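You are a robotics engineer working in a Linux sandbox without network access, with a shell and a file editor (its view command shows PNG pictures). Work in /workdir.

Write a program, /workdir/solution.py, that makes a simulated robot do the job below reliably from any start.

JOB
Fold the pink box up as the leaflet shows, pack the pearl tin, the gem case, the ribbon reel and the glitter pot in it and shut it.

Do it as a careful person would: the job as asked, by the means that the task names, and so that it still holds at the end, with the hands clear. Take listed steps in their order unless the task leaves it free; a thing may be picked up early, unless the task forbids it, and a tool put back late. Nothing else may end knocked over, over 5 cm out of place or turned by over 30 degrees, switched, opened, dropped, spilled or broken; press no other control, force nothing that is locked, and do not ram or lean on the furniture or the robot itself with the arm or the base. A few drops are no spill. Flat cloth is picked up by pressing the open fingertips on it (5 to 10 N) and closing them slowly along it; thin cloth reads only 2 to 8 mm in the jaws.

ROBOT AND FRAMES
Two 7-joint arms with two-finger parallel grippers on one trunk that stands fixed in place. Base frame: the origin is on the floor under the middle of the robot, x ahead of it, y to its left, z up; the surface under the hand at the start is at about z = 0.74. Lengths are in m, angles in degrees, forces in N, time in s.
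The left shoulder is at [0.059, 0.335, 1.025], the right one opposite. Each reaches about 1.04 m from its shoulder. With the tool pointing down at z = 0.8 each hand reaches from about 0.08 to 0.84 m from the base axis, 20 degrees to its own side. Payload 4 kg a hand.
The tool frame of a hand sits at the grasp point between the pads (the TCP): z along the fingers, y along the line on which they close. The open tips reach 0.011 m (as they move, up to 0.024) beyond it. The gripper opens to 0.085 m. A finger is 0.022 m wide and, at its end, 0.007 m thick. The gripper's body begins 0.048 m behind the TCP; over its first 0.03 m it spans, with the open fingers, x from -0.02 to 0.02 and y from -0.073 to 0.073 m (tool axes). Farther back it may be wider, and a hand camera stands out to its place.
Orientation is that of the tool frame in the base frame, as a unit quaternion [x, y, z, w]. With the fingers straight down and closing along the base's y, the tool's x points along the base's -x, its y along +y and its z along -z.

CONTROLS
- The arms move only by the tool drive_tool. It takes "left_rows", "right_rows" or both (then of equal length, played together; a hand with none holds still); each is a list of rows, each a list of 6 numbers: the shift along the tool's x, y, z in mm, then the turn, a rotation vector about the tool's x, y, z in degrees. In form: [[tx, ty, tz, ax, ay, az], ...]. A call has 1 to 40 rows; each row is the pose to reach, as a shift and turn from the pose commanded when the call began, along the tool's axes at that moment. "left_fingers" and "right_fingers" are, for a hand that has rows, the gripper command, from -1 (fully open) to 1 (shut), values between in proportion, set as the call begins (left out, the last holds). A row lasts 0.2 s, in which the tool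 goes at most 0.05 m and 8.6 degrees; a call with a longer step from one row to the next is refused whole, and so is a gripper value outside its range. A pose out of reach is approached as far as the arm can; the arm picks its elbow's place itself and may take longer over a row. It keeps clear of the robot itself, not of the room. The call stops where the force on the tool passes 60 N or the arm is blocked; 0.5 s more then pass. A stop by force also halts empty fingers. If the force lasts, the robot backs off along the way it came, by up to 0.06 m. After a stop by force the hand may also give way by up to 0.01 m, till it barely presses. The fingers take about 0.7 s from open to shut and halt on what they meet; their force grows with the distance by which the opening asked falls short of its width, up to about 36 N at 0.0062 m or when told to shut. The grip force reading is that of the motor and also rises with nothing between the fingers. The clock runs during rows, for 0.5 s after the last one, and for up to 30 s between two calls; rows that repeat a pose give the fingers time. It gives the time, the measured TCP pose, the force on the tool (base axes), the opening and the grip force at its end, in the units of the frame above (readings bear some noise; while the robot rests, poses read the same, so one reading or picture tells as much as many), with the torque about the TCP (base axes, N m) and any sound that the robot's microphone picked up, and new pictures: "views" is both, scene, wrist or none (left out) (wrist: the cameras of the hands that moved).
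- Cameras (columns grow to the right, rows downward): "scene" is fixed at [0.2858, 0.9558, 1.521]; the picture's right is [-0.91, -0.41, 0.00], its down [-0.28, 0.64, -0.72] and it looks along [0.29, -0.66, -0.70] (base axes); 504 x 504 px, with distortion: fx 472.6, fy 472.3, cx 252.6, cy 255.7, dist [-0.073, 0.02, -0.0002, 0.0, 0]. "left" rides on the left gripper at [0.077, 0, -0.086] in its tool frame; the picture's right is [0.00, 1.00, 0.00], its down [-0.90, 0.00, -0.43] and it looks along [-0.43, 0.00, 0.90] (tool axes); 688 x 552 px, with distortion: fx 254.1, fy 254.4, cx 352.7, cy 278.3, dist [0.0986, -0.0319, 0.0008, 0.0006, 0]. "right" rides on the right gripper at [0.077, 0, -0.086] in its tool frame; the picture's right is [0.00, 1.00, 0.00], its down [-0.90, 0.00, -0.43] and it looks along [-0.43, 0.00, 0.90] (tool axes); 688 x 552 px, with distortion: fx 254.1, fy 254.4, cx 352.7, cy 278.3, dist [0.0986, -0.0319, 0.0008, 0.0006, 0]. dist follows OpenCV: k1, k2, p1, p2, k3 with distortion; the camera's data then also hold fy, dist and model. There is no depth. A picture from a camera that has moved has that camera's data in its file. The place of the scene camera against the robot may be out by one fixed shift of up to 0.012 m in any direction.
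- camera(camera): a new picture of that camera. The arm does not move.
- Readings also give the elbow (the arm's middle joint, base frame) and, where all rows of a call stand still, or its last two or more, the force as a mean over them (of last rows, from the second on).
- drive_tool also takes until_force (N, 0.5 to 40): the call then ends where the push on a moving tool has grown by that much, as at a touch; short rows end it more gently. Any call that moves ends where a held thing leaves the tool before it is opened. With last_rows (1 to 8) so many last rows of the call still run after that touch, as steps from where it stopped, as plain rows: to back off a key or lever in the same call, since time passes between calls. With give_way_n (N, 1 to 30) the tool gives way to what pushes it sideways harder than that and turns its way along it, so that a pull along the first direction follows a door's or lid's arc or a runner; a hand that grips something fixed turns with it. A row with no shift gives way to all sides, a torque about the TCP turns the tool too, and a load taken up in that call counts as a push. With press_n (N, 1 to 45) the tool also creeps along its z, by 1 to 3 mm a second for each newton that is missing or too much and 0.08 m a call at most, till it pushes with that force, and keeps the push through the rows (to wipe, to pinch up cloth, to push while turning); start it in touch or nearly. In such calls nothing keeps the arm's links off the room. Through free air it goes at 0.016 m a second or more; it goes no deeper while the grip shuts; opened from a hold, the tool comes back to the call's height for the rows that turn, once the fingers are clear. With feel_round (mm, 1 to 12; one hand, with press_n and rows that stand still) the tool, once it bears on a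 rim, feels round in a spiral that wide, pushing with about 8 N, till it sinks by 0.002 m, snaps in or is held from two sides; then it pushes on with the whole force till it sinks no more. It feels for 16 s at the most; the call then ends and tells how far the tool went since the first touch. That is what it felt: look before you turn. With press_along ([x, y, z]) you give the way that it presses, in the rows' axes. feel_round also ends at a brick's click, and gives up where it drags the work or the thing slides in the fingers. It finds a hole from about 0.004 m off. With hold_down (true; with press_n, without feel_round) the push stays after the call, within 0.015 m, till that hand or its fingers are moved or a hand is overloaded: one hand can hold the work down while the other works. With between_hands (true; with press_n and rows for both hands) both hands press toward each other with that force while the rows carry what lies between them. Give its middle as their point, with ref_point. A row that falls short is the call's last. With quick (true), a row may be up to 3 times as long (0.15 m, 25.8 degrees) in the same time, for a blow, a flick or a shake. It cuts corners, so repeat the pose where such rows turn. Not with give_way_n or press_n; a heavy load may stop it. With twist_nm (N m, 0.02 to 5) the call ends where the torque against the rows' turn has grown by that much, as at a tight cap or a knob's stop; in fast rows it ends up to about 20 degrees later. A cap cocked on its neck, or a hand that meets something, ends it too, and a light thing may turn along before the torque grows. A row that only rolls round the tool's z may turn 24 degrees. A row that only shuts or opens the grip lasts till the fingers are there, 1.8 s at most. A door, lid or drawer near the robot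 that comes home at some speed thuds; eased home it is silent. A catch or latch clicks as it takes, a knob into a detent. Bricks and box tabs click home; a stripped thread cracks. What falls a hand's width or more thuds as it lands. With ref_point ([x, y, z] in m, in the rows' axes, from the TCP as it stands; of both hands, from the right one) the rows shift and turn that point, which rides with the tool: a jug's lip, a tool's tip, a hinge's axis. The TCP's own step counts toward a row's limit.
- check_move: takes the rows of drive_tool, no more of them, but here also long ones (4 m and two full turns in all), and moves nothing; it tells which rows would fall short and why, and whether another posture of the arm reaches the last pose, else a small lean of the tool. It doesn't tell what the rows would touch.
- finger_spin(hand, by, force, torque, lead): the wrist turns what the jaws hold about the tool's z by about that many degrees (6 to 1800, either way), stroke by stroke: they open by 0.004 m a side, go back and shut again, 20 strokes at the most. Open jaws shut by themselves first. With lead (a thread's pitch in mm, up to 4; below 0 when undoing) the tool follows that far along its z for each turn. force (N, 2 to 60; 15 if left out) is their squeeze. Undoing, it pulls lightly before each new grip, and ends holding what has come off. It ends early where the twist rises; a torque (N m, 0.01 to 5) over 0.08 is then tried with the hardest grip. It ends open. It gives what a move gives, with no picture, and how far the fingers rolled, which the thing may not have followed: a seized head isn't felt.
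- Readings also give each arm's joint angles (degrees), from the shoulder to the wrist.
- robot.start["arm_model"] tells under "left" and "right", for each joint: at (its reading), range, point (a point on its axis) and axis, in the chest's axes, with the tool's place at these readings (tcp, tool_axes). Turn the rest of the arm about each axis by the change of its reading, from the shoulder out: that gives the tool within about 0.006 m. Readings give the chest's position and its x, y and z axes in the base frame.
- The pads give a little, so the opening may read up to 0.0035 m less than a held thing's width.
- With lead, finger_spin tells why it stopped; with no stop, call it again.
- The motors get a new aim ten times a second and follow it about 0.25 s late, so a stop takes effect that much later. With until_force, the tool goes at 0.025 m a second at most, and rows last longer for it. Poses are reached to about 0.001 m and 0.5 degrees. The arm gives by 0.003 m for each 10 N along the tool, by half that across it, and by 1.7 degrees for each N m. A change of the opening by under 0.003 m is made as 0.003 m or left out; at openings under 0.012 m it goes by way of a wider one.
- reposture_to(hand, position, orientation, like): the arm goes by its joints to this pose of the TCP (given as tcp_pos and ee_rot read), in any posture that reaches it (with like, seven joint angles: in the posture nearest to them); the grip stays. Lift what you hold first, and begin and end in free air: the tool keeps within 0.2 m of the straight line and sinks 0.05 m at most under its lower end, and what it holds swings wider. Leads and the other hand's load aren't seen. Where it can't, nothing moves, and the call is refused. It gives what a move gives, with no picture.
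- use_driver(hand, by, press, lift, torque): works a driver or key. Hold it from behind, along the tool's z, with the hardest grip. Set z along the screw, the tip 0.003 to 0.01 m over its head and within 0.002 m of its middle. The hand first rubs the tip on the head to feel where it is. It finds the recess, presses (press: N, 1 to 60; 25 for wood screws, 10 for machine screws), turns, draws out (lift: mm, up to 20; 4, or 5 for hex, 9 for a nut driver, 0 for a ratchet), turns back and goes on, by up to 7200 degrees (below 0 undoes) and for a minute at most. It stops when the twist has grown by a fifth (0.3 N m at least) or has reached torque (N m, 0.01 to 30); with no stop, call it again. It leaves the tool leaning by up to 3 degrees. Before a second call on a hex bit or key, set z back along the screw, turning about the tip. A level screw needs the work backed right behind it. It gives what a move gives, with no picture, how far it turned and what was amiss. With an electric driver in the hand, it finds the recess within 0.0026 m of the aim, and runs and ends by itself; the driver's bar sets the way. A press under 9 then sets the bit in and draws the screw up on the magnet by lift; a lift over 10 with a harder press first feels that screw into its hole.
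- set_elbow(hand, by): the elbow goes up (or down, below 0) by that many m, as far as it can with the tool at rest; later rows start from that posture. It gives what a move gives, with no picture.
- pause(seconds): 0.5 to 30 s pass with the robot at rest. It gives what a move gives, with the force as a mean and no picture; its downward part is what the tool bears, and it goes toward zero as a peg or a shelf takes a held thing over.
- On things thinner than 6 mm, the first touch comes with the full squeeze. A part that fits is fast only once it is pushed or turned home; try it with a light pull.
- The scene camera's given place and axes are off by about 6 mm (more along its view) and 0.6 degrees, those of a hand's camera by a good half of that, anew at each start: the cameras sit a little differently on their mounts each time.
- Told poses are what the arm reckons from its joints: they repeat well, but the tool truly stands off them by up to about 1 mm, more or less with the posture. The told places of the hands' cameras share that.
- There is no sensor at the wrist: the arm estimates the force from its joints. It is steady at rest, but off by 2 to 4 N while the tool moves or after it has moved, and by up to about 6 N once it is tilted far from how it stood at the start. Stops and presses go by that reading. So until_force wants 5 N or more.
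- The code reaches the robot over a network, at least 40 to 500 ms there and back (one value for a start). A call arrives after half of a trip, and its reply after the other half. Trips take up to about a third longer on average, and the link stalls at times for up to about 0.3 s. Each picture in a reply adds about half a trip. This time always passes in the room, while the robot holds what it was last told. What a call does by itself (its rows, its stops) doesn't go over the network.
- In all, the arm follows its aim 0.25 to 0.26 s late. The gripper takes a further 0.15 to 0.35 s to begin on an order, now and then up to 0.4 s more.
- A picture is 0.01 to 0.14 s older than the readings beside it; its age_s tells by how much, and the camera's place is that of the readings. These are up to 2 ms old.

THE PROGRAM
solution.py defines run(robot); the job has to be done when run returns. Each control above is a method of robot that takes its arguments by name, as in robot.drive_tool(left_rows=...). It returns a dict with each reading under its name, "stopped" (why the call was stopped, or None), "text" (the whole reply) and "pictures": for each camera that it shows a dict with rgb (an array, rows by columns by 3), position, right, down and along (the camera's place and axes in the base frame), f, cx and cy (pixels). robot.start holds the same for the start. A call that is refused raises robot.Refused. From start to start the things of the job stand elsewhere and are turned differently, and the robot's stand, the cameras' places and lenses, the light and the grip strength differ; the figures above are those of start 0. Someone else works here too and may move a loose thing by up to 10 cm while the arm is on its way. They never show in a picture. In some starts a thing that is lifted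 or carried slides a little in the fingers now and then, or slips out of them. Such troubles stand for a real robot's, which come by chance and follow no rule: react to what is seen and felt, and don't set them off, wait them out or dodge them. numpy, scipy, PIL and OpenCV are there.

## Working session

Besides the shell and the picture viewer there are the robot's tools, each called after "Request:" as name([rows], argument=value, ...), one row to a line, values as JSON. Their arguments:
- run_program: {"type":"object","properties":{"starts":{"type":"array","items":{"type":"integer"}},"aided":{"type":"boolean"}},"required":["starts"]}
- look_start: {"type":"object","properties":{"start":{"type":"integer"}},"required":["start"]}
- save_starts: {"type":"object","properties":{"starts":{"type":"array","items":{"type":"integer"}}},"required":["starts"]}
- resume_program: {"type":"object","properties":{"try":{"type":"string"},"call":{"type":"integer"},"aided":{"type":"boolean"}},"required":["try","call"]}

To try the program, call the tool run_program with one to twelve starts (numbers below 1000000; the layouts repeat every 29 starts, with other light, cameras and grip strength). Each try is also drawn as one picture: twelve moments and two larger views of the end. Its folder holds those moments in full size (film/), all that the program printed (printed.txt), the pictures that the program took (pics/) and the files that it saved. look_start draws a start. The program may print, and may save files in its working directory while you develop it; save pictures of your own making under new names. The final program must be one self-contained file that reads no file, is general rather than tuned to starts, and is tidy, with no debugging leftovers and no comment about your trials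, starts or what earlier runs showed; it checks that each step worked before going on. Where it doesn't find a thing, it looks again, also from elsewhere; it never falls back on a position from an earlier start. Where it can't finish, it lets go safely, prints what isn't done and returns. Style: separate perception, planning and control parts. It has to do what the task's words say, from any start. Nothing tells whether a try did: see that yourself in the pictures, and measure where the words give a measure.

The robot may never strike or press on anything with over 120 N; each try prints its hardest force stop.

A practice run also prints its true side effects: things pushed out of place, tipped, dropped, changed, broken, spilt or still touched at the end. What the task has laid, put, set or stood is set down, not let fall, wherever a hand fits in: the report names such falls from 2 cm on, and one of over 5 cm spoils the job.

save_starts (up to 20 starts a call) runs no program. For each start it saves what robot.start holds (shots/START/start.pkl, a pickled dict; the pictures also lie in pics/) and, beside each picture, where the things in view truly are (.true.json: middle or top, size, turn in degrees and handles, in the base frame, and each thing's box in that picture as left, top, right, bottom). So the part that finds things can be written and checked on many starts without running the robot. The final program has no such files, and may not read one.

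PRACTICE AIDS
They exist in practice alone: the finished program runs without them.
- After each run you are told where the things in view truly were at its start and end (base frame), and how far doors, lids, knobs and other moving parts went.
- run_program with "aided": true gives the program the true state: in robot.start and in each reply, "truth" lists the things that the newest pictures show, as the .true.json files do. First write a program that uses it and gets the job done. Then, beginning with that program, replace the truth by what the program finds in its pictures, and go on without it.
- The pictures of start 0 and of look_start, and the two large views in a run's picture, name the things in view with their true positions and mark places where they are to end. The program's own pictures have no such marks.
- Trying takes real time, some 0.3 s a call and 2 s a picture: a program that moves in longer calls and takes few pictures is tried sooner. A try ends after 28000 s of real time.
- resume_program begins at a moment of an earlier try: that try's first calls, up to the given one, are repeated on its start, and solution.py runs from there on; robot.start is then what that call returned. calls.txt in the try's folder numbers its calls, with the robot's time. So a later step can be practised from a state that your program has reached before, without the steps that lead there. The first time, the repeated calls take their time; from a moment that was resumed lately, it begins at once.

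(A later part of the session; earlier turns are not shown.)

Request:
run_program(starts=[9,14,2,25,7,1], aided=true)

```text
start 9: the program ran to its end; ended at 832 s after 403 calls; force stops 0; side effects: none; picture: runs/059_start9/film.png
truly, at the start (base frame, m): pink box middle [0.382, 0.194, 0.741], turned -94.0 degrees; pearl tin middle [0.371, -0.152, 0.754], turned 153.0 degrees; pink box inside top [0.383, 0.194, 0.743], turned -94.0 degrees; gem case middle [0.296, -0.114, 0.754], turned 153.0 degrees; ribbon reel middle [0.409, -0.078, 0.754], turned 153.0 degrees; glitter pot middle [0.335, -0.039, 0.754], turned 153.0 degrees; pink box back wall middle [0.477, 0.187, 0.741], turned to -0.0 degrees (shut 90.0, open 0.0); pink box left back ear middle [0.484, 0.298, 0.741], turned to 0.0 degrees (shut 90.0, open 0.0); pink box lid middle [0.567, 0.181, 0.741], turned to 0.0 degrees (shut 90.0, open 0.0); pink box left lid wing middle [0.577, 0.281, 0.741], turned to 0.0 degrees (shut 90.0, open 0.0); pink box left side middle [0.389, 0.304, 0.741], turned to 0.0 degrees (shut 90.0, open 0.0); pink box right back ear middle [0.469, 0.077, 0.741], turned to 0.0 degrees (shut 90.0, open 0.0); pink box right lid wing middle [0.564, 0.081, 0.741], turned to 0.0 degrees (shut 90.0, open 0.0); pink box lid flap middle [0.653, 0.175, 0.741], turned to 0.0 degrees (shut 90.0, open 0.0); pink box right side middle [0.374, 0.083, 0.741], turned to 0.0 degrees (shut 90.0, open 0.0); supplies tray middle [0.353, -0.096, 0.745], turned 153.0 degrees
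truly, at the end (base frame, m): pink box middle [0.412, 0.127, 0.741], turned -89.0 degrees; pink box left lid wing middle [0.415, 0.205, 0.77], turned to 101.4 degrees (shut 90.0, open 0.0); pink box right lid wing middle [0.418, 0.049, 0.77], turned to 101.3 degrees (shut 90.0, open 0.0); pink box right side middle [0.414, 0.041, 0.766], turned to 91.6 degrees (shut 90.0, open 0.0); pink box left side middle [0.411, 0.213, 0.766], turned to 91.4 degrees (shut 90.0, open 0.0); pink box lid middle [0.419, 0.127, 0.788], turned to 93.5 degrees (shut 90.0, open 0.0); pink box back wall middle [0.485, 0.128, 0.766], turned to 87.7 degrees (shut 90.0, open 0.0); pink box wall top middle [0.344, 0.126, 0.79], turned to 82.2 degrees (shut 90.0, open 0.0); pink box lid flap middle [0.352, 0.126, 0.767], turned to 86.3 degrees (shut 90.0, open 0.0); pink box inner wall middle [0.348, 0.126, 0.767], turned to 96.9 degrees (shut 90.0, open 0.0); pink box front wall middle [0.341, 0.126, 0.766], turned to 89.5 degrees (shut 90.0, open 0.0); supplies tray middle [0.353, -0.096, 0.745], turned 153.0 degrees; box leaflet middle [0.809, 0.477, 0.873], turned -101.0 degrees
truly, parts that move: pink box back wall turns from 90 (shut) to 0 (open) degrees: -0 at the start, -0.7 to 90.9 on the way, 87.7 at the end; pink box left back ear turns from 90 (shut) to 0 (open) degrees: 0 at the start, -59.1 to 170.6 on the way, 93.4 at the end; pink box lid turns from 90 (shut) to 0 (open) degrees: 0 at the start, -0.3 to 93.5 on the way, 93.5 at the end; pink box left lid wing turns from 90 (shut) to 0 (open) degrees: 0 at the start, 0 to 172 on the way, 101.4 at the end; pink box left side turns from 90 (shut) to 0 (open) degrees: 0 at the start, 0 to 154.7 on the way, 91.4 at the end; pink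 box right back ear turns from 90 (shut) to 0 (open) degrees: 0 at the start, -53.4 to 172 on the way, 93.5 at the end; pink box right lid wing turns from 90 (shut) to 0 (open) degrees: 0 at the start, 0 to 172 on the way, 101.3 at the end; pink box lid flap turns from 90 (shut) to 0 (open) degrees: 0 at the start, 0 to 101.8 on the way, 86.3 at the end
survey err [-0.6 -1.2  0. ] tray [352. -94. -26.] easel [673. 282. -11.] edge 199.0
43s [382 194  -4]  
89s [382 195  -4] LS=92 LFE=-32 LBE=-32 
133s [383 195  -4] RS=91 RFE=-29 RBE=-29 
167s [503 135  -4]  
195s [506 134  -2] LFE=78 
218s [509 137  -5] RFE=81 
309s [512 136  -5] FW=89 WT=83 IW=96 LFE=90 RFE=90 clicks 2
349s [513 137  -5] LBE=102 
387s [514 137  -5] RBE=103 
426s [410 122   0]  
475s [412 123   0] LW=102 
511s [413 123   0] RW=102 
546s [413 124   0] FLAP=50 
621s [414 124   0] BW=41 
750s [414 125   0]  
831s [412 127   1] BW=88 LID=94 FLAP=86

start 14: the program ran to its end; ended at 661 s after 305 calls; force stops 0; side effects: none; picture: runs/059_start14/film.png
truly, at the start (base frame, m): pink box middle [0.478, 0.159, 0.741], turned -92.0 degrees; pearl tin middle [0.501, -0.055, 0.754], turned -104.0 degrees; pink box inside top [0.479, 0.159, 0.743], turned -92.0 degrees; gem case middle [0.481, -0.137, 0.754], turned -104.0 degrees; ribbon reel middle [0.42, -0.034, 0.754], turned -104.0 degrees; glitter pot middle [0.399, -0.116, 0.754], turned -104.0 degrees; pink box left side middle [0.481, 0.27, 0.741], turned to 0.0 degrees (shut 90.0, open 0.0); pink box back wall middle [0.573, 0.157, 0.741], turned to -0.0 degrees (shut 90.0, open 0.0); pink box left back ear middle [0.576, 0.267, 0.741], turned to 0.0 degrees (shut 90.0, open 0.0); pink box front wall middle [0.382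, 0.162, 0.741], turned to -0.0 degrees (shut 90.0, open 0.0); pink box left front ear middle [0.383, 0.273, 0.741], turned to -0.0 degrees (shut 90.0, open 0.0); pink box wall top middle [0.354, 0.163, 0.741], turned to -0.0 degrees (shut 90.0, open 0.0); pink box right side middle [0.474, 0.049, 0.741], turned to 0.0 degrees (shut 90.0, open 0.0); pink box lid middle [0.664, 0.154, 0.741], turned to 0.0 degrees (shut 90.0, open 0.0); pink box left lid wing middle [0.67, 0.254, 0.741], turned to 0.0 degrees (shut 90.0, open 0.0); pink box right back ear middle [0.57, 0.046, 0.741], turned to 0.0 degrees (shut 90.0, open 0.0)
truly, at the end (base frame, m): pink box middle [0.414, 0.204, 0.742], turned -92.0 degrees; pearl tin middle [0.501, -0.055, 0.754], turned -104.0 degrees; pink box inside top [0.415, 0.204, 0.743], turned -92.0 degrees; gem case middle [0.481, -0.137, 0.754], turned -104.0 degrees; ribbon reel middle [0.42, -0.034, 0.754], turned -104.0 degrees; glitter pot middle [0.399, -0.116, 0.754], turned -104.0 degrees; pink box right back ear middle [0.474, 0.142, 0.765], turned to 102.7 degrees (shut 90.0, open 0.0); pink box left back ear middle [0.478, 0.261, 0.765], turned to 101.3 degrees (shut 90.0, open 0.0); pink box right side middle [0.411, 0.118, 0.766], turned to 91.4 degrees (shut 90.0, open 0.0); pink box left side middle [0.416, 0.29, 0.766], turned to 91.4 degrees (shut 90.0, open 0.0); pink box wall top middle [0.345, 0.206, 0.79], turned to 85.8 degrees (shut 90.0, open 0.0); pink box back wall middle [0.509, 0.201, 0.742], turned to -0.0 degrees (shut 90.0, open 0.0); pink box inner wall middle [0.349, 0.206, 0.766], turned to 93.3 degrees (shut 90.0, open 0.0); pink box front wall middle [0.342, 0.206, 0.766], turned to 89.4 degrees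 (shut 90.0, open 0.0); pink box right lid wing middle [0.6, 0.098, 0.742], turned to 0.4 degrees (shut 90.0, open 0.0); pink box left lid wing middle [0.606, 0.299, 0.742], turned to 0.1 degrees (shut 90.0, open 0.0)
truly, parts that move: pink box left side turns from 90 (shut) to 0 (open) degrees: 0 at the start, 0 to 152.8 on the way, 91.4 at the end; pink box back wall turns from 90 (shut) to 0 (open) degrees: -0 at the start, -0.7 to 0.3 on the way, -0 at the end; pink box left back ear turns from 90 (shut) to 0 (open) degrees: 0 at the start, -52.5 to 170.6 on the way, 101.3 at the end; pink box front wall turns from 90 (shut) to 0 (open) degrees: -0 at the start, -0.1 to 90.7 on the way, 89.4 at the end; pink box left front ear turns from 90 (shut) to 0 (open) degrees: -0 at the start, -52.5 to 159.3 on the way, 89.6 at the end; pink box wall top turns from 90 (shut) to 0 (open) degrees: -0 at the start, -0 to 87.8 on the way, 85.8 at the end; pink box right side turns from 90 (shut) to 0 (open) degrees: 0 at the start, 0 to 151.6 on the way, 91.4 at the end; pink box lid turns from 90 (shut) to 0 (open) degrees: 0 at the start, -0.2 to 0.2 on the way, 0 at the end
survey err [-1.1  0.9  0.1] tray [448. -84. -11.] easel [716. 329. -18.] edge 295.0
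47s [478 159  -2]  
104s [479 160  -2] LS=91 LFE=-28 LBE=-28 
145s [449 189   4]  
194s [450 190   4] RS=90 RFE=-25 RBE=-25 
227s [454 188   7] LFE=82 
254s [462 198   3] RFE=84 
352s [462 196   3] FW=89 WT=86 IW=93 clicks 2
394s [463 198   3] LBE=101 
434s [464 198   3] RBE=103 
473s [406 198  -2]  
crease the left wing: the card's edge keeps slipping off the fingers
522s [408 199  -2] LW=0 
crease the left wing: the card's edge keeps slipping off the fingers
568s [410 201  -2] LW=0 
crease the left wing: the card's edge keeps slipping off the fingers
613s [412 202  -2] LW=0 
crease the left wing: the card's edge keeps slipping off the fingers
659s [414 204  -2] LW=0 
Giving up: it does not come right. Not done: crease the left wing, crease the right wing, crease the flap, raise the back wall, pack the supplies, shut the lid

start 2: the program ran to its end; ended at 853 s after 401 calls; force stops 0; side effects: none; picture: runs/059_start2/film.png
truly, at the start (base frame, m): pink box middle [0.565, 0.209, 0.742], turned -128.0 degrees; pearl tin middle [0.546, -0.024, 0.754], turned -68.0 degrees; pink box inside top [0.566, 0.208, 0.743], turned -128.0 degrees; gem case middle [0.578, -0.102, 0.754], turned -68.0 degrees; ribbon reel middle [0.468, -0.056, 0.754], turned -68.0 degrees; glitter pot middle [0.5, -0.134, 0.754], turned -68.0 degrees; pink box front wall middle [0.49, 0.268, 0.742], turned to -0.0 degrees (shut 90.0, open 0.0); pink box wall top middle [0.469, 0.285, 0.741], turned to 0.0 degrees (shut 90.0, open 0.0); pink box inner wall middle [0.447, 0.302, 0.741], turned to 0.0 degrees (shut 90.0, open 0.0); pink box right front ear middle [0.42, 0.183, 0.742], turned to -0.0 degrees (shut 90.0, open 0.0); pink box right side middle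 [0.496, 0.122, 0.742], turned to -0.0 degrees (shut 90.0, open 0.0); pink box left front ear middle [0.557, 0.356, 0.742], turned to -0.0 degrees (shut 90.0, open 0.0); pink box left side middle [0.634, 0.295, 0.742], turned to -0.0 degrees (shut 90.0, open 0.0); pink box back wall middle [0.64, 0.149, 0.742], turned to 0.0 degrees (shut 90.0, open 0.0); pink box right back ear middle [0.571, 0.063, 0.741], turned to 0.0 degrees (shut 90.0, open 0.0); supplies tray middle [0.523, -0.079, 0.745], turned -68.0 degrees
truly, at the end (base frame, m): pink box middle [0.399, 0.184, 0.741], turned -86.0 degrees; pink box right lid wing middle [0.409, 0.106, 0.769], turned to 101.2 degrees (shut 90.0, open 0.0); pink box left lid wing middle [0.398, 0.263, 0.769], turned to 101.0 degrees (shut 90.0, open 0.0); pink box right side middle [0.405, 0.099, 0.766], turned to 91.6 degrees (shut 90.0, open 0.0); pink box left side middle [0.393, 0.27, 0.766], turned to 91.1 degrees (shut 90.0, open 0.0); pink box lid middle [0.406, 0.185, 0.787], turned to 94.2 degrees (shut 90.0, open 0.0); pink box back wall middle [0.471, 0.19, 0.766], turned to 87.7 degrees (shut 90.0, open 0.0); pink box wall top middle [0.331, 0.179, 0.79], turned to 82.3 degrees (shut 90.0, open 0.0); pink box lid flap middle [0.339, 0.18, 0.766], turned to 85.6 degrees (shut 90.0, open 0.0); pink box inner wall middle [0.334, 0.18, 0.767], turned to 96.8 degrees (shut 90.0, open 0.0); pink box front wall middle [0.327, 0.179, 0.766], turned to 89.5 degrees (shut 90.0, open 0.0); supplies tray middle [0.523, -0.079, 0.745], turned -68.0 degrees
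truly, parts that move: pink box front wall turns from 90 (shut) to 0 (open) degrees: -0 at the start, -0.1 to 90.7 on the way, 89.5 at the end; pink box wall top turns from 90 (shut) to 0 (open) degrees: 0 at the start, 0 to 84.1 on the way, 82.3 at the end; pink box inner wall turns from 90 (shut) to 0 (open) degrees: 0 at the start, 0 to 137.3 on the way, 96.8 at the end; pink box right front ear turns from 90 (shut) to 0 (open) degrees: -0 at the start, -54.5 to 158.6 on the way, 89.6 at the end; pink box right side turns from 90 (shut) to 0 (open) degrees: -0 at the start, -0 to 153.3 on the way, 91.6 at the end; pink box left front ear turns from 90 (shut) to 0 (open) degrees: -0 at the start, -27.9 to 153 on the way, 89.6 at the end; pink box left side turns from 90 (shut) to 0 (open) degrees: -0 at the start, -0 to 146.6 on the way, 91.1 at the end; pink box back wall turns from 90 (shut) to 0 (open) degrees: 0 at the start, -0.7 to 91 on the way, 87.7 at the end
survey err [-0.4  0.9 -0.1] tray [522. -75.  21.] easel [698. 472. -18.] edge 295.0
42s [565 209 -38]  
94s [566 211 -38] LS=87 LFE=-13 LBE=-13 
135s [431 181   2]  
179s [432 181   2] RS=91 RFE=-29 RBE=-29 
211s [448 172   5] LFE=79 
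238s [456 179   2] RFE=81 
328s [458 178   2] FW=89 WT=83 IW=96 LFE=90 RFE=90 clicks 2
368s [459 179   2] LBE=102 
408s [459 179   2] RBE=103 
444s [400 178   2]  
488s [401 180   2] LW=102 
523s [402 180   2] RW=102 
559s [402 181   2] FLAP=50 
636s [402 181   2] BW=42 
768s [402 182   2]  
852s [399 184   4] BW=88 LID=94 FLAP=86 LBE=92 RBE=93

start 25: the program ran to its end; ended at 920 s after 404 calls; force stops 0; side effects: none; picture: runs/059_start25/film.png
truly, at the start (base frame, m): pink box middle [0.46, 0.168, 0.741], turned 53.0 degrees; pearl tin middle [0.42, -0.123, 0.754], turned -12.0 degrees; pink box inside top [0.459, 0.169, 0.743], turned 53.0 degrees; gem case middle [0.502, -0.14, 0.754], turned -12.0 degrees; ribbon reel middle [0.403, -0.205, 0.754], turned -12.0 degrees; glitter pot middle [0.485, -0.222, 0.754], turned -12.0 degrees; pink box right side middle [0.526, 0.257, 0.741], turned to 0.0 degrees (shut 90.0, open 0.0); pink box front wall middle [0.537, 0.111, 0.741], turned to -0.0 degrees (shut 90.0, open 0.0); pink box right front ear middle [0.604, 0.198, 0.741], turned to -0.0 degrees (shut 90.0, open 0.0); pink box wall top middle [0.558, 0.095, 0.741], turned to -0.0 degrees (shut 90.0, open 0.0); pink box back wall middle [0.383, 0.226, 0.741], turned to -0.0 degrees (shut 90.0, open 0.0); pink box right back ear middle [0.45, 0.314, 0.741], turned to 0.0 degrees (shut 90.0, open 0.0); pink box inner wall middle [0.58, 0.078, 0.741], turned to 0.0 degrees (shut 90.0, open 0.0); pink box left side middle [0.394, 0.08, 0.741], turned to 0.0 degrees (shut 90.0, open 0.0); pink box left front ear middle [0.472, 0.022, 0.741], turned to -0.0 degrees (shut 90.0, open 0.0); pink box left back ear middle [0.317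, 0.137, 0.741], turned to 0.0 degrees (shut 90.0, open 0.0)
truly, at the end (base frame, m): pink box right lid wing middle [0.407, 0.053, 0.77], turned to 101.4 degrees (shut 90.0, open 0.0); pink box left lid wing middle [0.396, 0.21, 0.77], turned to 101.4 degrees (shut 90.0, open 0.0); pink box right side middle [0.403, 0.046, 0.766], turned to 91.6 degrees (shut 90.0, open 0.0); pink box left side middle [0.391, 0.217, 0.766], turned to 90.2 degrees (shut 90.0, open 0.0); pink box lid middle [0.404, 0.132, 0.788], turned to 93.7 degrees (shut 90.0, open 0.0); pink box back wall middle [0.47, 0.136, 0.766], turned to 87.7 degrees (shut 90.0, open 0.0); pink box wall top middle [0.329, 0.126, 0.79], turned to 87.6 degrees (shut 90.0, open 0.0); pink box lid flap middle [0.337, 0.127, 0.767], turned to 86.0 degrees (shut 90.0, open 0.0); pink box inner wall middle [0.333, 0.127, 0.766], turned to 91.6 degrees (shut 90.0, open 0.0); pink box front wall middle [0.326, 0.126, 0.766], turned to 89.4 degrees (shut 90.0, open 0.0); supplies tray middle [0.452, -0.173, 0.745], turned -12.0 degrees; box leaflet middle [0.732, 0.508, 0.873], turned -79.0 degrees
truly, parts that move: pink box right side turns from 90 (shut) to 0 (open) degrees: 0 at the start, 0 to 152.7 on the way, 91.6 at the end; pink box front wall turns from 90 (shut) to 0 (open) degrees: -0 at the start, -0 to 90.6 on the way, 89.4 at the end; pink box right front ear turns from 90 (shut) to 0 (open) degrees: -0 at the start, -52.1 to 156.6 on the way, 89.6 at the end; pink box wall top turns from 90 (shut) to 0 (open) degrees: -0 at the start, -0 to 89.7 on the way, 87.6 at the end; pink box back wall turns from 90 (shut) to 0 (open) degrees: -0 at the start, -0.8 to 91 on the way, 87.7 at the end;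 pink box right back ear turns from 90 (shut) to 0 (open) degrees: 0 at the start, -52 to 169.8 on the way, 93.2 at the end; pink box inner wall turns from 90 (shut) to 0 (open) degrees: 0 at the start, 0 to 128.8 on the way, 91.6 at the end; pink box left side turns from 90 (shut) to 0 (open) degrees: 0 at the start, 0 to 151.7 on the way, 90.2 at the end
survey err [0.1 0.5 0.2] tray [ 460. -167.   -9.] easel [683. 285.  10.] edge 196.0
43s [460 168 143]  
113s [462 169 143] LS=90 LFE=-25 LBE=-25 
167s [447 125   3]  
213s [448 125   3] RS=91 RFE=-28 RBE=-28 
248s [451 124   5] LFE=82 
280s [453 126   2] RFE=81 
386s [456 124   2] FW=89 WT=88 IW=91 RFE=90 clicks 2
426s [457 126   2] LBE=103 
470s [457 125   2] RBE=102 
507s [397 126   2]  
542s [399 127   2] LW=102 
580s [399 127   2] RW=102 
618s [400 128   2] FLAP=49 
698s [399 128   2] BW=39 
834s [399 128   2]  
918s [397 131   4] BW=88 LID=94 FLAP=86 LBE=92

start 7: the program ran to its end; ended at 428 s after 246 calls; force stops 1, the hardest at 60 N; side effects: none; picture: runs/059_start7/film.png
truly, at the start (base frame, m): pink box middle [0.381, 0.155, 0.741], turned -78.0 degrees; pearl tin middle [0.496, -0.22, 0.754], turned 160.0 degrees; pink box inside top [0.383, 0.156, 0.743], turned -78.0 degrees; gem case middle [0.417, -0.191, 0.754], turned 160.0 degrees; ribbon reel middle [0.525, -0.141, 0.754], turned 160.0 degrees; glitter pot middle [0.446, -0.112, 0.754], turned 160.0 degrees; pink box back wall middle [0.475, 0.176, 0.741], turned to -0.0 degrees (shut 90.0, open 0.0); pink box right lid wing middle [0.588, 0.098, 0.741], turned to 0.0 degrees (shut 90.0, open 0.0); pink box right back ear middle [0.498, 0.068, 0.741], turned to 0.0 degrees (shut 90.0, open 0.0); pink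 box lid middle [0.563, 0.196, 0.741], turned to 0.0 degrees (shut 90.0, open 0.0); pink box lid flap middle [0.647, 0.214, 0.741], turned to 0.0 degrees (shut 90.0, open 0.0); pink box right side middle [0.405, 0.047, 0.741], turned to 0.0 degrees (shut 90.0, open 0.0); supplies tray middle [0.471, -0.166, 0.745], turned 160.0 degrees; pink box left lid wing middle [0.545, 0.294, 0.741], turned to 0.0 degrees (shut 90.0, open 0.0); pink box left back ear middle [0.45, 0.284, 0.741], turned to 0.0 degrees (shut 90.0, open 0.0); pink box left side middle [0.357, 0.264, 0.741], turned to 0.0 degrees (shut 90.0, open 0.0)
truly, at the end (base frame, m): pink box middle [0.449, 0.148, 0.742], turned -88.0 degrees; pearl tin middle [0.496, -0.22, 0.754], turned 160.0 degrees; pink box inside top [0.451, 0.148, 0.743], turned -88.0 degrees; gem case middle [0.417, -0.191, 0.754], turned 160.0 degrees; ribbon reel middle [0.525, -0.141, 0.754], turned 160.0 degrees; glitter pot middle [0.446, -0.112, 0.754], turned 160.0 degrees; pink box left back ear middle [0.537, 0.255, 0.763], turned to -31.6 degrees (shut 90.0, open 0.0); pink box right back ear middle [0.545, 0.048, 0.763], turned to -27.3 degrees (shut 90.0, open 0.0); pink box left side middle [0.446, 0.238, 0.765], turned to 81.5 degrees (shut 90.0, open 0.0); pink box right side middle [0.453, 0.057, 0.765], turned to 80.3 degrees (shut 90.0, open 0.0); pink box left front ear middle [0.373, 0.206, 0.769], turned to 78.6 degrees (shut 90.0, open 0.0); pink box right front ear middle [0.377, 0.082, 0.77], turned to 76.6 degrees (shut 90.0, open 0.0); pink box back wall middle [0.545, 0.151, 0.742], turned to -0.0 degrees (shut 90.0, open 0.0); pink box left lid wing middle [0.635, 0.255, 0.742], turned to 0.0 degrees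 (shut 90.0, open 0.0); pink box right lid wing middle [0.642, 0.055, 0.742], turned to 0.1 degrees (shut 90.0, open 0.0); pink box lid middle [0.636, 0.155, 0.742], turned to -0.0 degrees (shut 90.0, open 0.0)
truly, parts that move: pink box back wall turns from 90 (shut) to 0 (open) degrees: -0 at the start, -0.2 to 0.4 on the way, -0 at the end; pink box right lid wing turns from 90 (shut) to 0 (open) degrees: 0 at the start, 0 to 0.1 on the way, 0.1 at the end; pink box right back ear turns from 90 (shut) to 0 (open) degrees: 0 at the start, -52.2 to 0.1 on the way, -27.3 at the end; pink box lid turns from 90 (shut) to 0 (open) degrees: 0 at the start, -0.3 to 0.1 on the way, -0 at the end; pink box lid flap turns from 90 (shut) to 0 (open) degrees: 0 at the start, 0 to 0 on the way, 0 at the end; pink box right side turns from 90 (shut) to 0 (open) degrees: 0 at the start, 0 to 152.7 on the way, 80.3 at the end; pink box left lid wing turns from 90 (shut) to 0 (open) degrees: 0 at the start, 0 to 0 on the way, 0 at the end; pink box left back ear turns from 90 (shut) to 0 (open) degrees: 0 at the start, -58.4 to 0.1 on the way, -31.6 at the end
survey err [-0.6  1.6  0.3] tray [ 474. -164.  -18.] easel [524. 400.  -7.] edge 196.0
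37s [381 155  12]  
78s [381 156  12] RS=91 RFE=-28 RBE=-28 
124s [383 157  13] LS=92 LFE=-32 LBE=-32 
152s [473  83  -2]  
177s [483  74   1] LS=83 LFE=79 
210s [423 133   6]  
turn in the right front ear: stopped in row 12 (left hand): the force on the tool passed its limit at 60 N (the readings are from after the stop)
231s [444 148   2] RFE=49 
252s [446 148   2] RFE=77 
roll the front wall and lock it: right hand out of reach, approached as far as the arm can: row 9 (row 9: the arm would meet the robot's body; short by 0.011 m and 4.0 deg
321s [449 148   2] FW=21 WT=1 IW=49 RS=80 clicks 0
roll the front wall and lock it: the card's edge is not felt where it should be
359s [449 148   2] FW=21 WT=1 IW=49 clicks 0
roll the front wall and lock it: the card's edge is not felt where it should be
394s [449 148   2] FW=21 WT=1 IW=49 clicks 0
roll the front wall and lock it: the card's edge is not felt where it should be
428s [449 148   2] FW=21 WT=1 IW=49 clicks 0
Giving up: it does not come right. Not done: roll the front wall and lock it, turn in the left back ear, turn in the right back ear, crease the left wing, crease the right wing, crease the flap, raise the back wall, pack the supplies, shut the lid

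start 1: the program ran to its end; ended at 1001 s after 474 calls; force stops 0; side effects: kit box on the floor; kit gems on the floor; picture: runs/059_start1/film.png
truly, at the start (base frame, m): pink box middle [0.53, 0.141, 0.741], turned -12.0 degrees; pearl tin middle [0.534, -0.214, 0.754], turned 71.0 degrees; pink box inside top [0.53, 0.142, 0.743], turned -12.0 degrees; gem case middle [0.561, -0.134, 0.754], turned 71.0 degrees; ribbon reel middle [0.613, -0.241, 0.754], turned 71.0 degrees; glitter pot middle [0.64, -0.162, 0.754], turned 71.0 degrees; pink box back wall middle [0.55, 0.234, 0.741], turned to -0.0 degrees (shut 90.0, open 0.0); pink box left back ear middle [0.442, 0.257, 0.741], turned to 0.0 degrees (shut 90.0, open 0.0); pink box left side middle [0.422, 0.164, 0.741], turned to 0.0 degrees (shut 90.0, open 0.0); supplies tray middle [0.587, -0.188, 0.745], turned 71.0 degrees; pink box lid middle [0.57, 0.323, 0.741], turned to 0.0 degrees (shut 90.0, open 0.0); pink box left lid wing middle [0.473, 0.347, 0.741], turned to 0.0 degrees (shut 90.0, open 0.0); pink box right back ear middle [0.658, 0.21, 0.741], turned to 0.0 degrees (shut 90.0, open 0.0); pink box front wall middle [0.509, 0.047, 0.741], turned to -0.0 degrees (shut 90.0, open 0.0); pink box right side middle [0.638, 0.117, 0.741], turned to 0.0 degrees (shut 90.0, open 0.0); pink box left front ear middle [0.401, 0.069, 0.741], turned to -0.0 degrees (shut 90.0, open 0.0)
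truly, at the end (base frame, m): pink box middle [0.325, 0.065, 0.031], turned -127.0 degrees; pearl tin middle [0.412, 0.032, 0.03], turned 43.0 degrees; pink box inside top [0.327, 0.064, 0.032], turned -127.0 degrees; gem case middle [0.294, -0.071, 0.01], turned 97.0 degrees; ribbon reel middle [0.372, 0.049, 0.022], turned -35.0 degrees; glitter pot middle [0.363, 0.004, 0.025], turned 174.0 degrees; supplies tray middle [0.574, -0.209, 0.745], turned 82.0 degrees
truly, parts that move: pink box back wall turns from 90 (shut) to 0 (open) degrees: -0 at the start, -0.5 to 36.7 on the way, 36.5 at the end; pink box left back ear turns from 90 (shut) to 0 (open) degrees: 0 at the start, -51.9 to 170 on the way, 101.3 at the end; pink box left side turns from 90 (shut) to 0 (open) degrees: 0 at the start, 0 to 152.7 on the way, 91.2 at the end; pink box lid turns from 90 (shut) to 0 (open) degrees: 0 at the start, -0.5 to 4.9 on the way, 4.9 at the end; pink box left lid wing turns from 90 (shut) to 0 (open) degrees: 0 at the start, 0 to 172 on the way, 101 at the end; pink box right back ear turns from 90 (shut) to 0 (open) degrees: 0 at the start, -27.8 to 172 on the way, 100.5 at the end; pink box front wall turns from 90 (shut) to 0 (open) degrees: -0 at the start, -0 to 90.6 on the way, 89.5 at the end; pink box right side turns from 90 (shut) to 0 (open) degrees: 0 at the start, 0 to 146.1 on the way, 91.6 at the end
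survey err [-1.3 -0.5 -0.3] tray [252. 255.  -1.] easel [704. 297.  -5.] edge 182.4
39s [530 141  78]  
98s [530 143  78] RS=25 
150s [531 143  78] RS=87 RFE=-13 RBE=-13 
191s [514  39  -7]  
233s [515  39  -7] LS=91 LFE=-27 LBE=-27 
263s [528  27  -5] LFE=82 
293s [537  33  -7] RFE=83 
388s [542  29  -8] FW=90 WT=80 IW=99 clicks 2
427s [543  30  -8] LBE=102 
464s [543  29  -8] RBE=103 
504s [408  43  12]  
547s [410  45  12] LW=102 
583s [410  45  12] RW=102 
618s [411  45  12] FLAP=50 
695s [410  45  13] BW=37 
851s [410  46  13]  
922s [325  65 -12] BW=36 LID=5 FLAP=50 
shut the lid: the left fingers closed to 0 mm
949s [325  65 -12] BW=36 LID=5 FLAP=50 
shut the lid: the left fingers closed to 0 mm
972s [325  65 -12] BW=36 LID=5 FLAP=50 
shut the lid: the left fingers closed to 0 mm
1000s [325  65 -12] BW=36 LID=5 FLAP=50 
Giving up: it does not come right. Not done: shut the lid
```

```bash
cd /workdir; ls runs/059_start7 | head -50 | tr '\n' ' '; awk '$2>200 && $2<235' runs/059_start7/calls.txt | tr '\n' ';'; echo; awk '$2>470 && $2<525' runs/059_start14/calls.txt | tr '\n' ';'; du -sh runs/059_start9
```

```text
calls.txt film film.png pics printed.txt rec001_look.pkl rec002_glance.pkl rec003_look.pkl rec004_glance.pkl rec005_look.pkl rec006_glance.pkl rec007_look.pkl rec008_glance.pkl rec009_look.pkl rec010_glance.pkl rec011_look.pkl rec012_glance.pkl rec013_look.pkl rec014_glance.pkl rec015_look.pkl rec016_glance.pkl rec017_look.pkl rec018_glance.pkl rec019_look.pkl rec020_glance.pkl rec021_look.pkl rec022_glance.pkl rec023_look.pkl solution.py 109 200.4 s drive_tool;110 202.9 s drive_tool;111 204.2 s drive_tool;112 207.4 s reposture_to;113 209.6 s reposture_to;114 210.4 s drive_tool;115 210.4 s camera;116 210.6 s camera;117 211.7 s drive_tool;118 213.8 s reposture_to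;119 215.6 s drive_tool;120 215.7 s camera;121 215.8 s camera;122 217.5 s drive_tool;123 218.9 s drive_tool;124 220.4 s drive_tool;125 223.2 s drive_tool;126 224.2 s drive_tool;127 225.4 s drive_tool;128 226.3 s drive_tool;129 227.7 s drive_tool;130 229.6 s drive_tool;131 230.7 s drive_tool;132 231.4 s drive_tool;133 231.5 s camera;134 231.6 s camera;135 233.0 s drive_tool;
202 471.9 s reposture_to;203 473.1 s drive_tool;204 473.6 s camera;205 474.4 s camera;206 477.6 s drive_tool;207 478.2 s camera;208 478.9 s camera;209 481.8 s drive_tool;210 483.6 s drive_tool;211 485.3 s drive_tool;212 487.1 s drive_tool;213 491.5 s drive_tool;214 492.9 s drive_tool;215 494.3 s drive_tool;216 496.1 s drive_tool;217 499.6 s drive_tool;218 501.0 s drive_tool;219 502.4 s drive_tool;220 504.2 s drive_tool;221 507.8 s drive_tool;222 509.2 s drive_tool;223 510.6 s drive_tool;224 512.1 s drive_tool;225 514.3 s drive_tool;226 516.2 s drive_tool;227 519.0 s drive_tool;228 521.5 s drive_tool;229 522.1 s camera;230 522.8 s camera;72M	runs/059_start9
```

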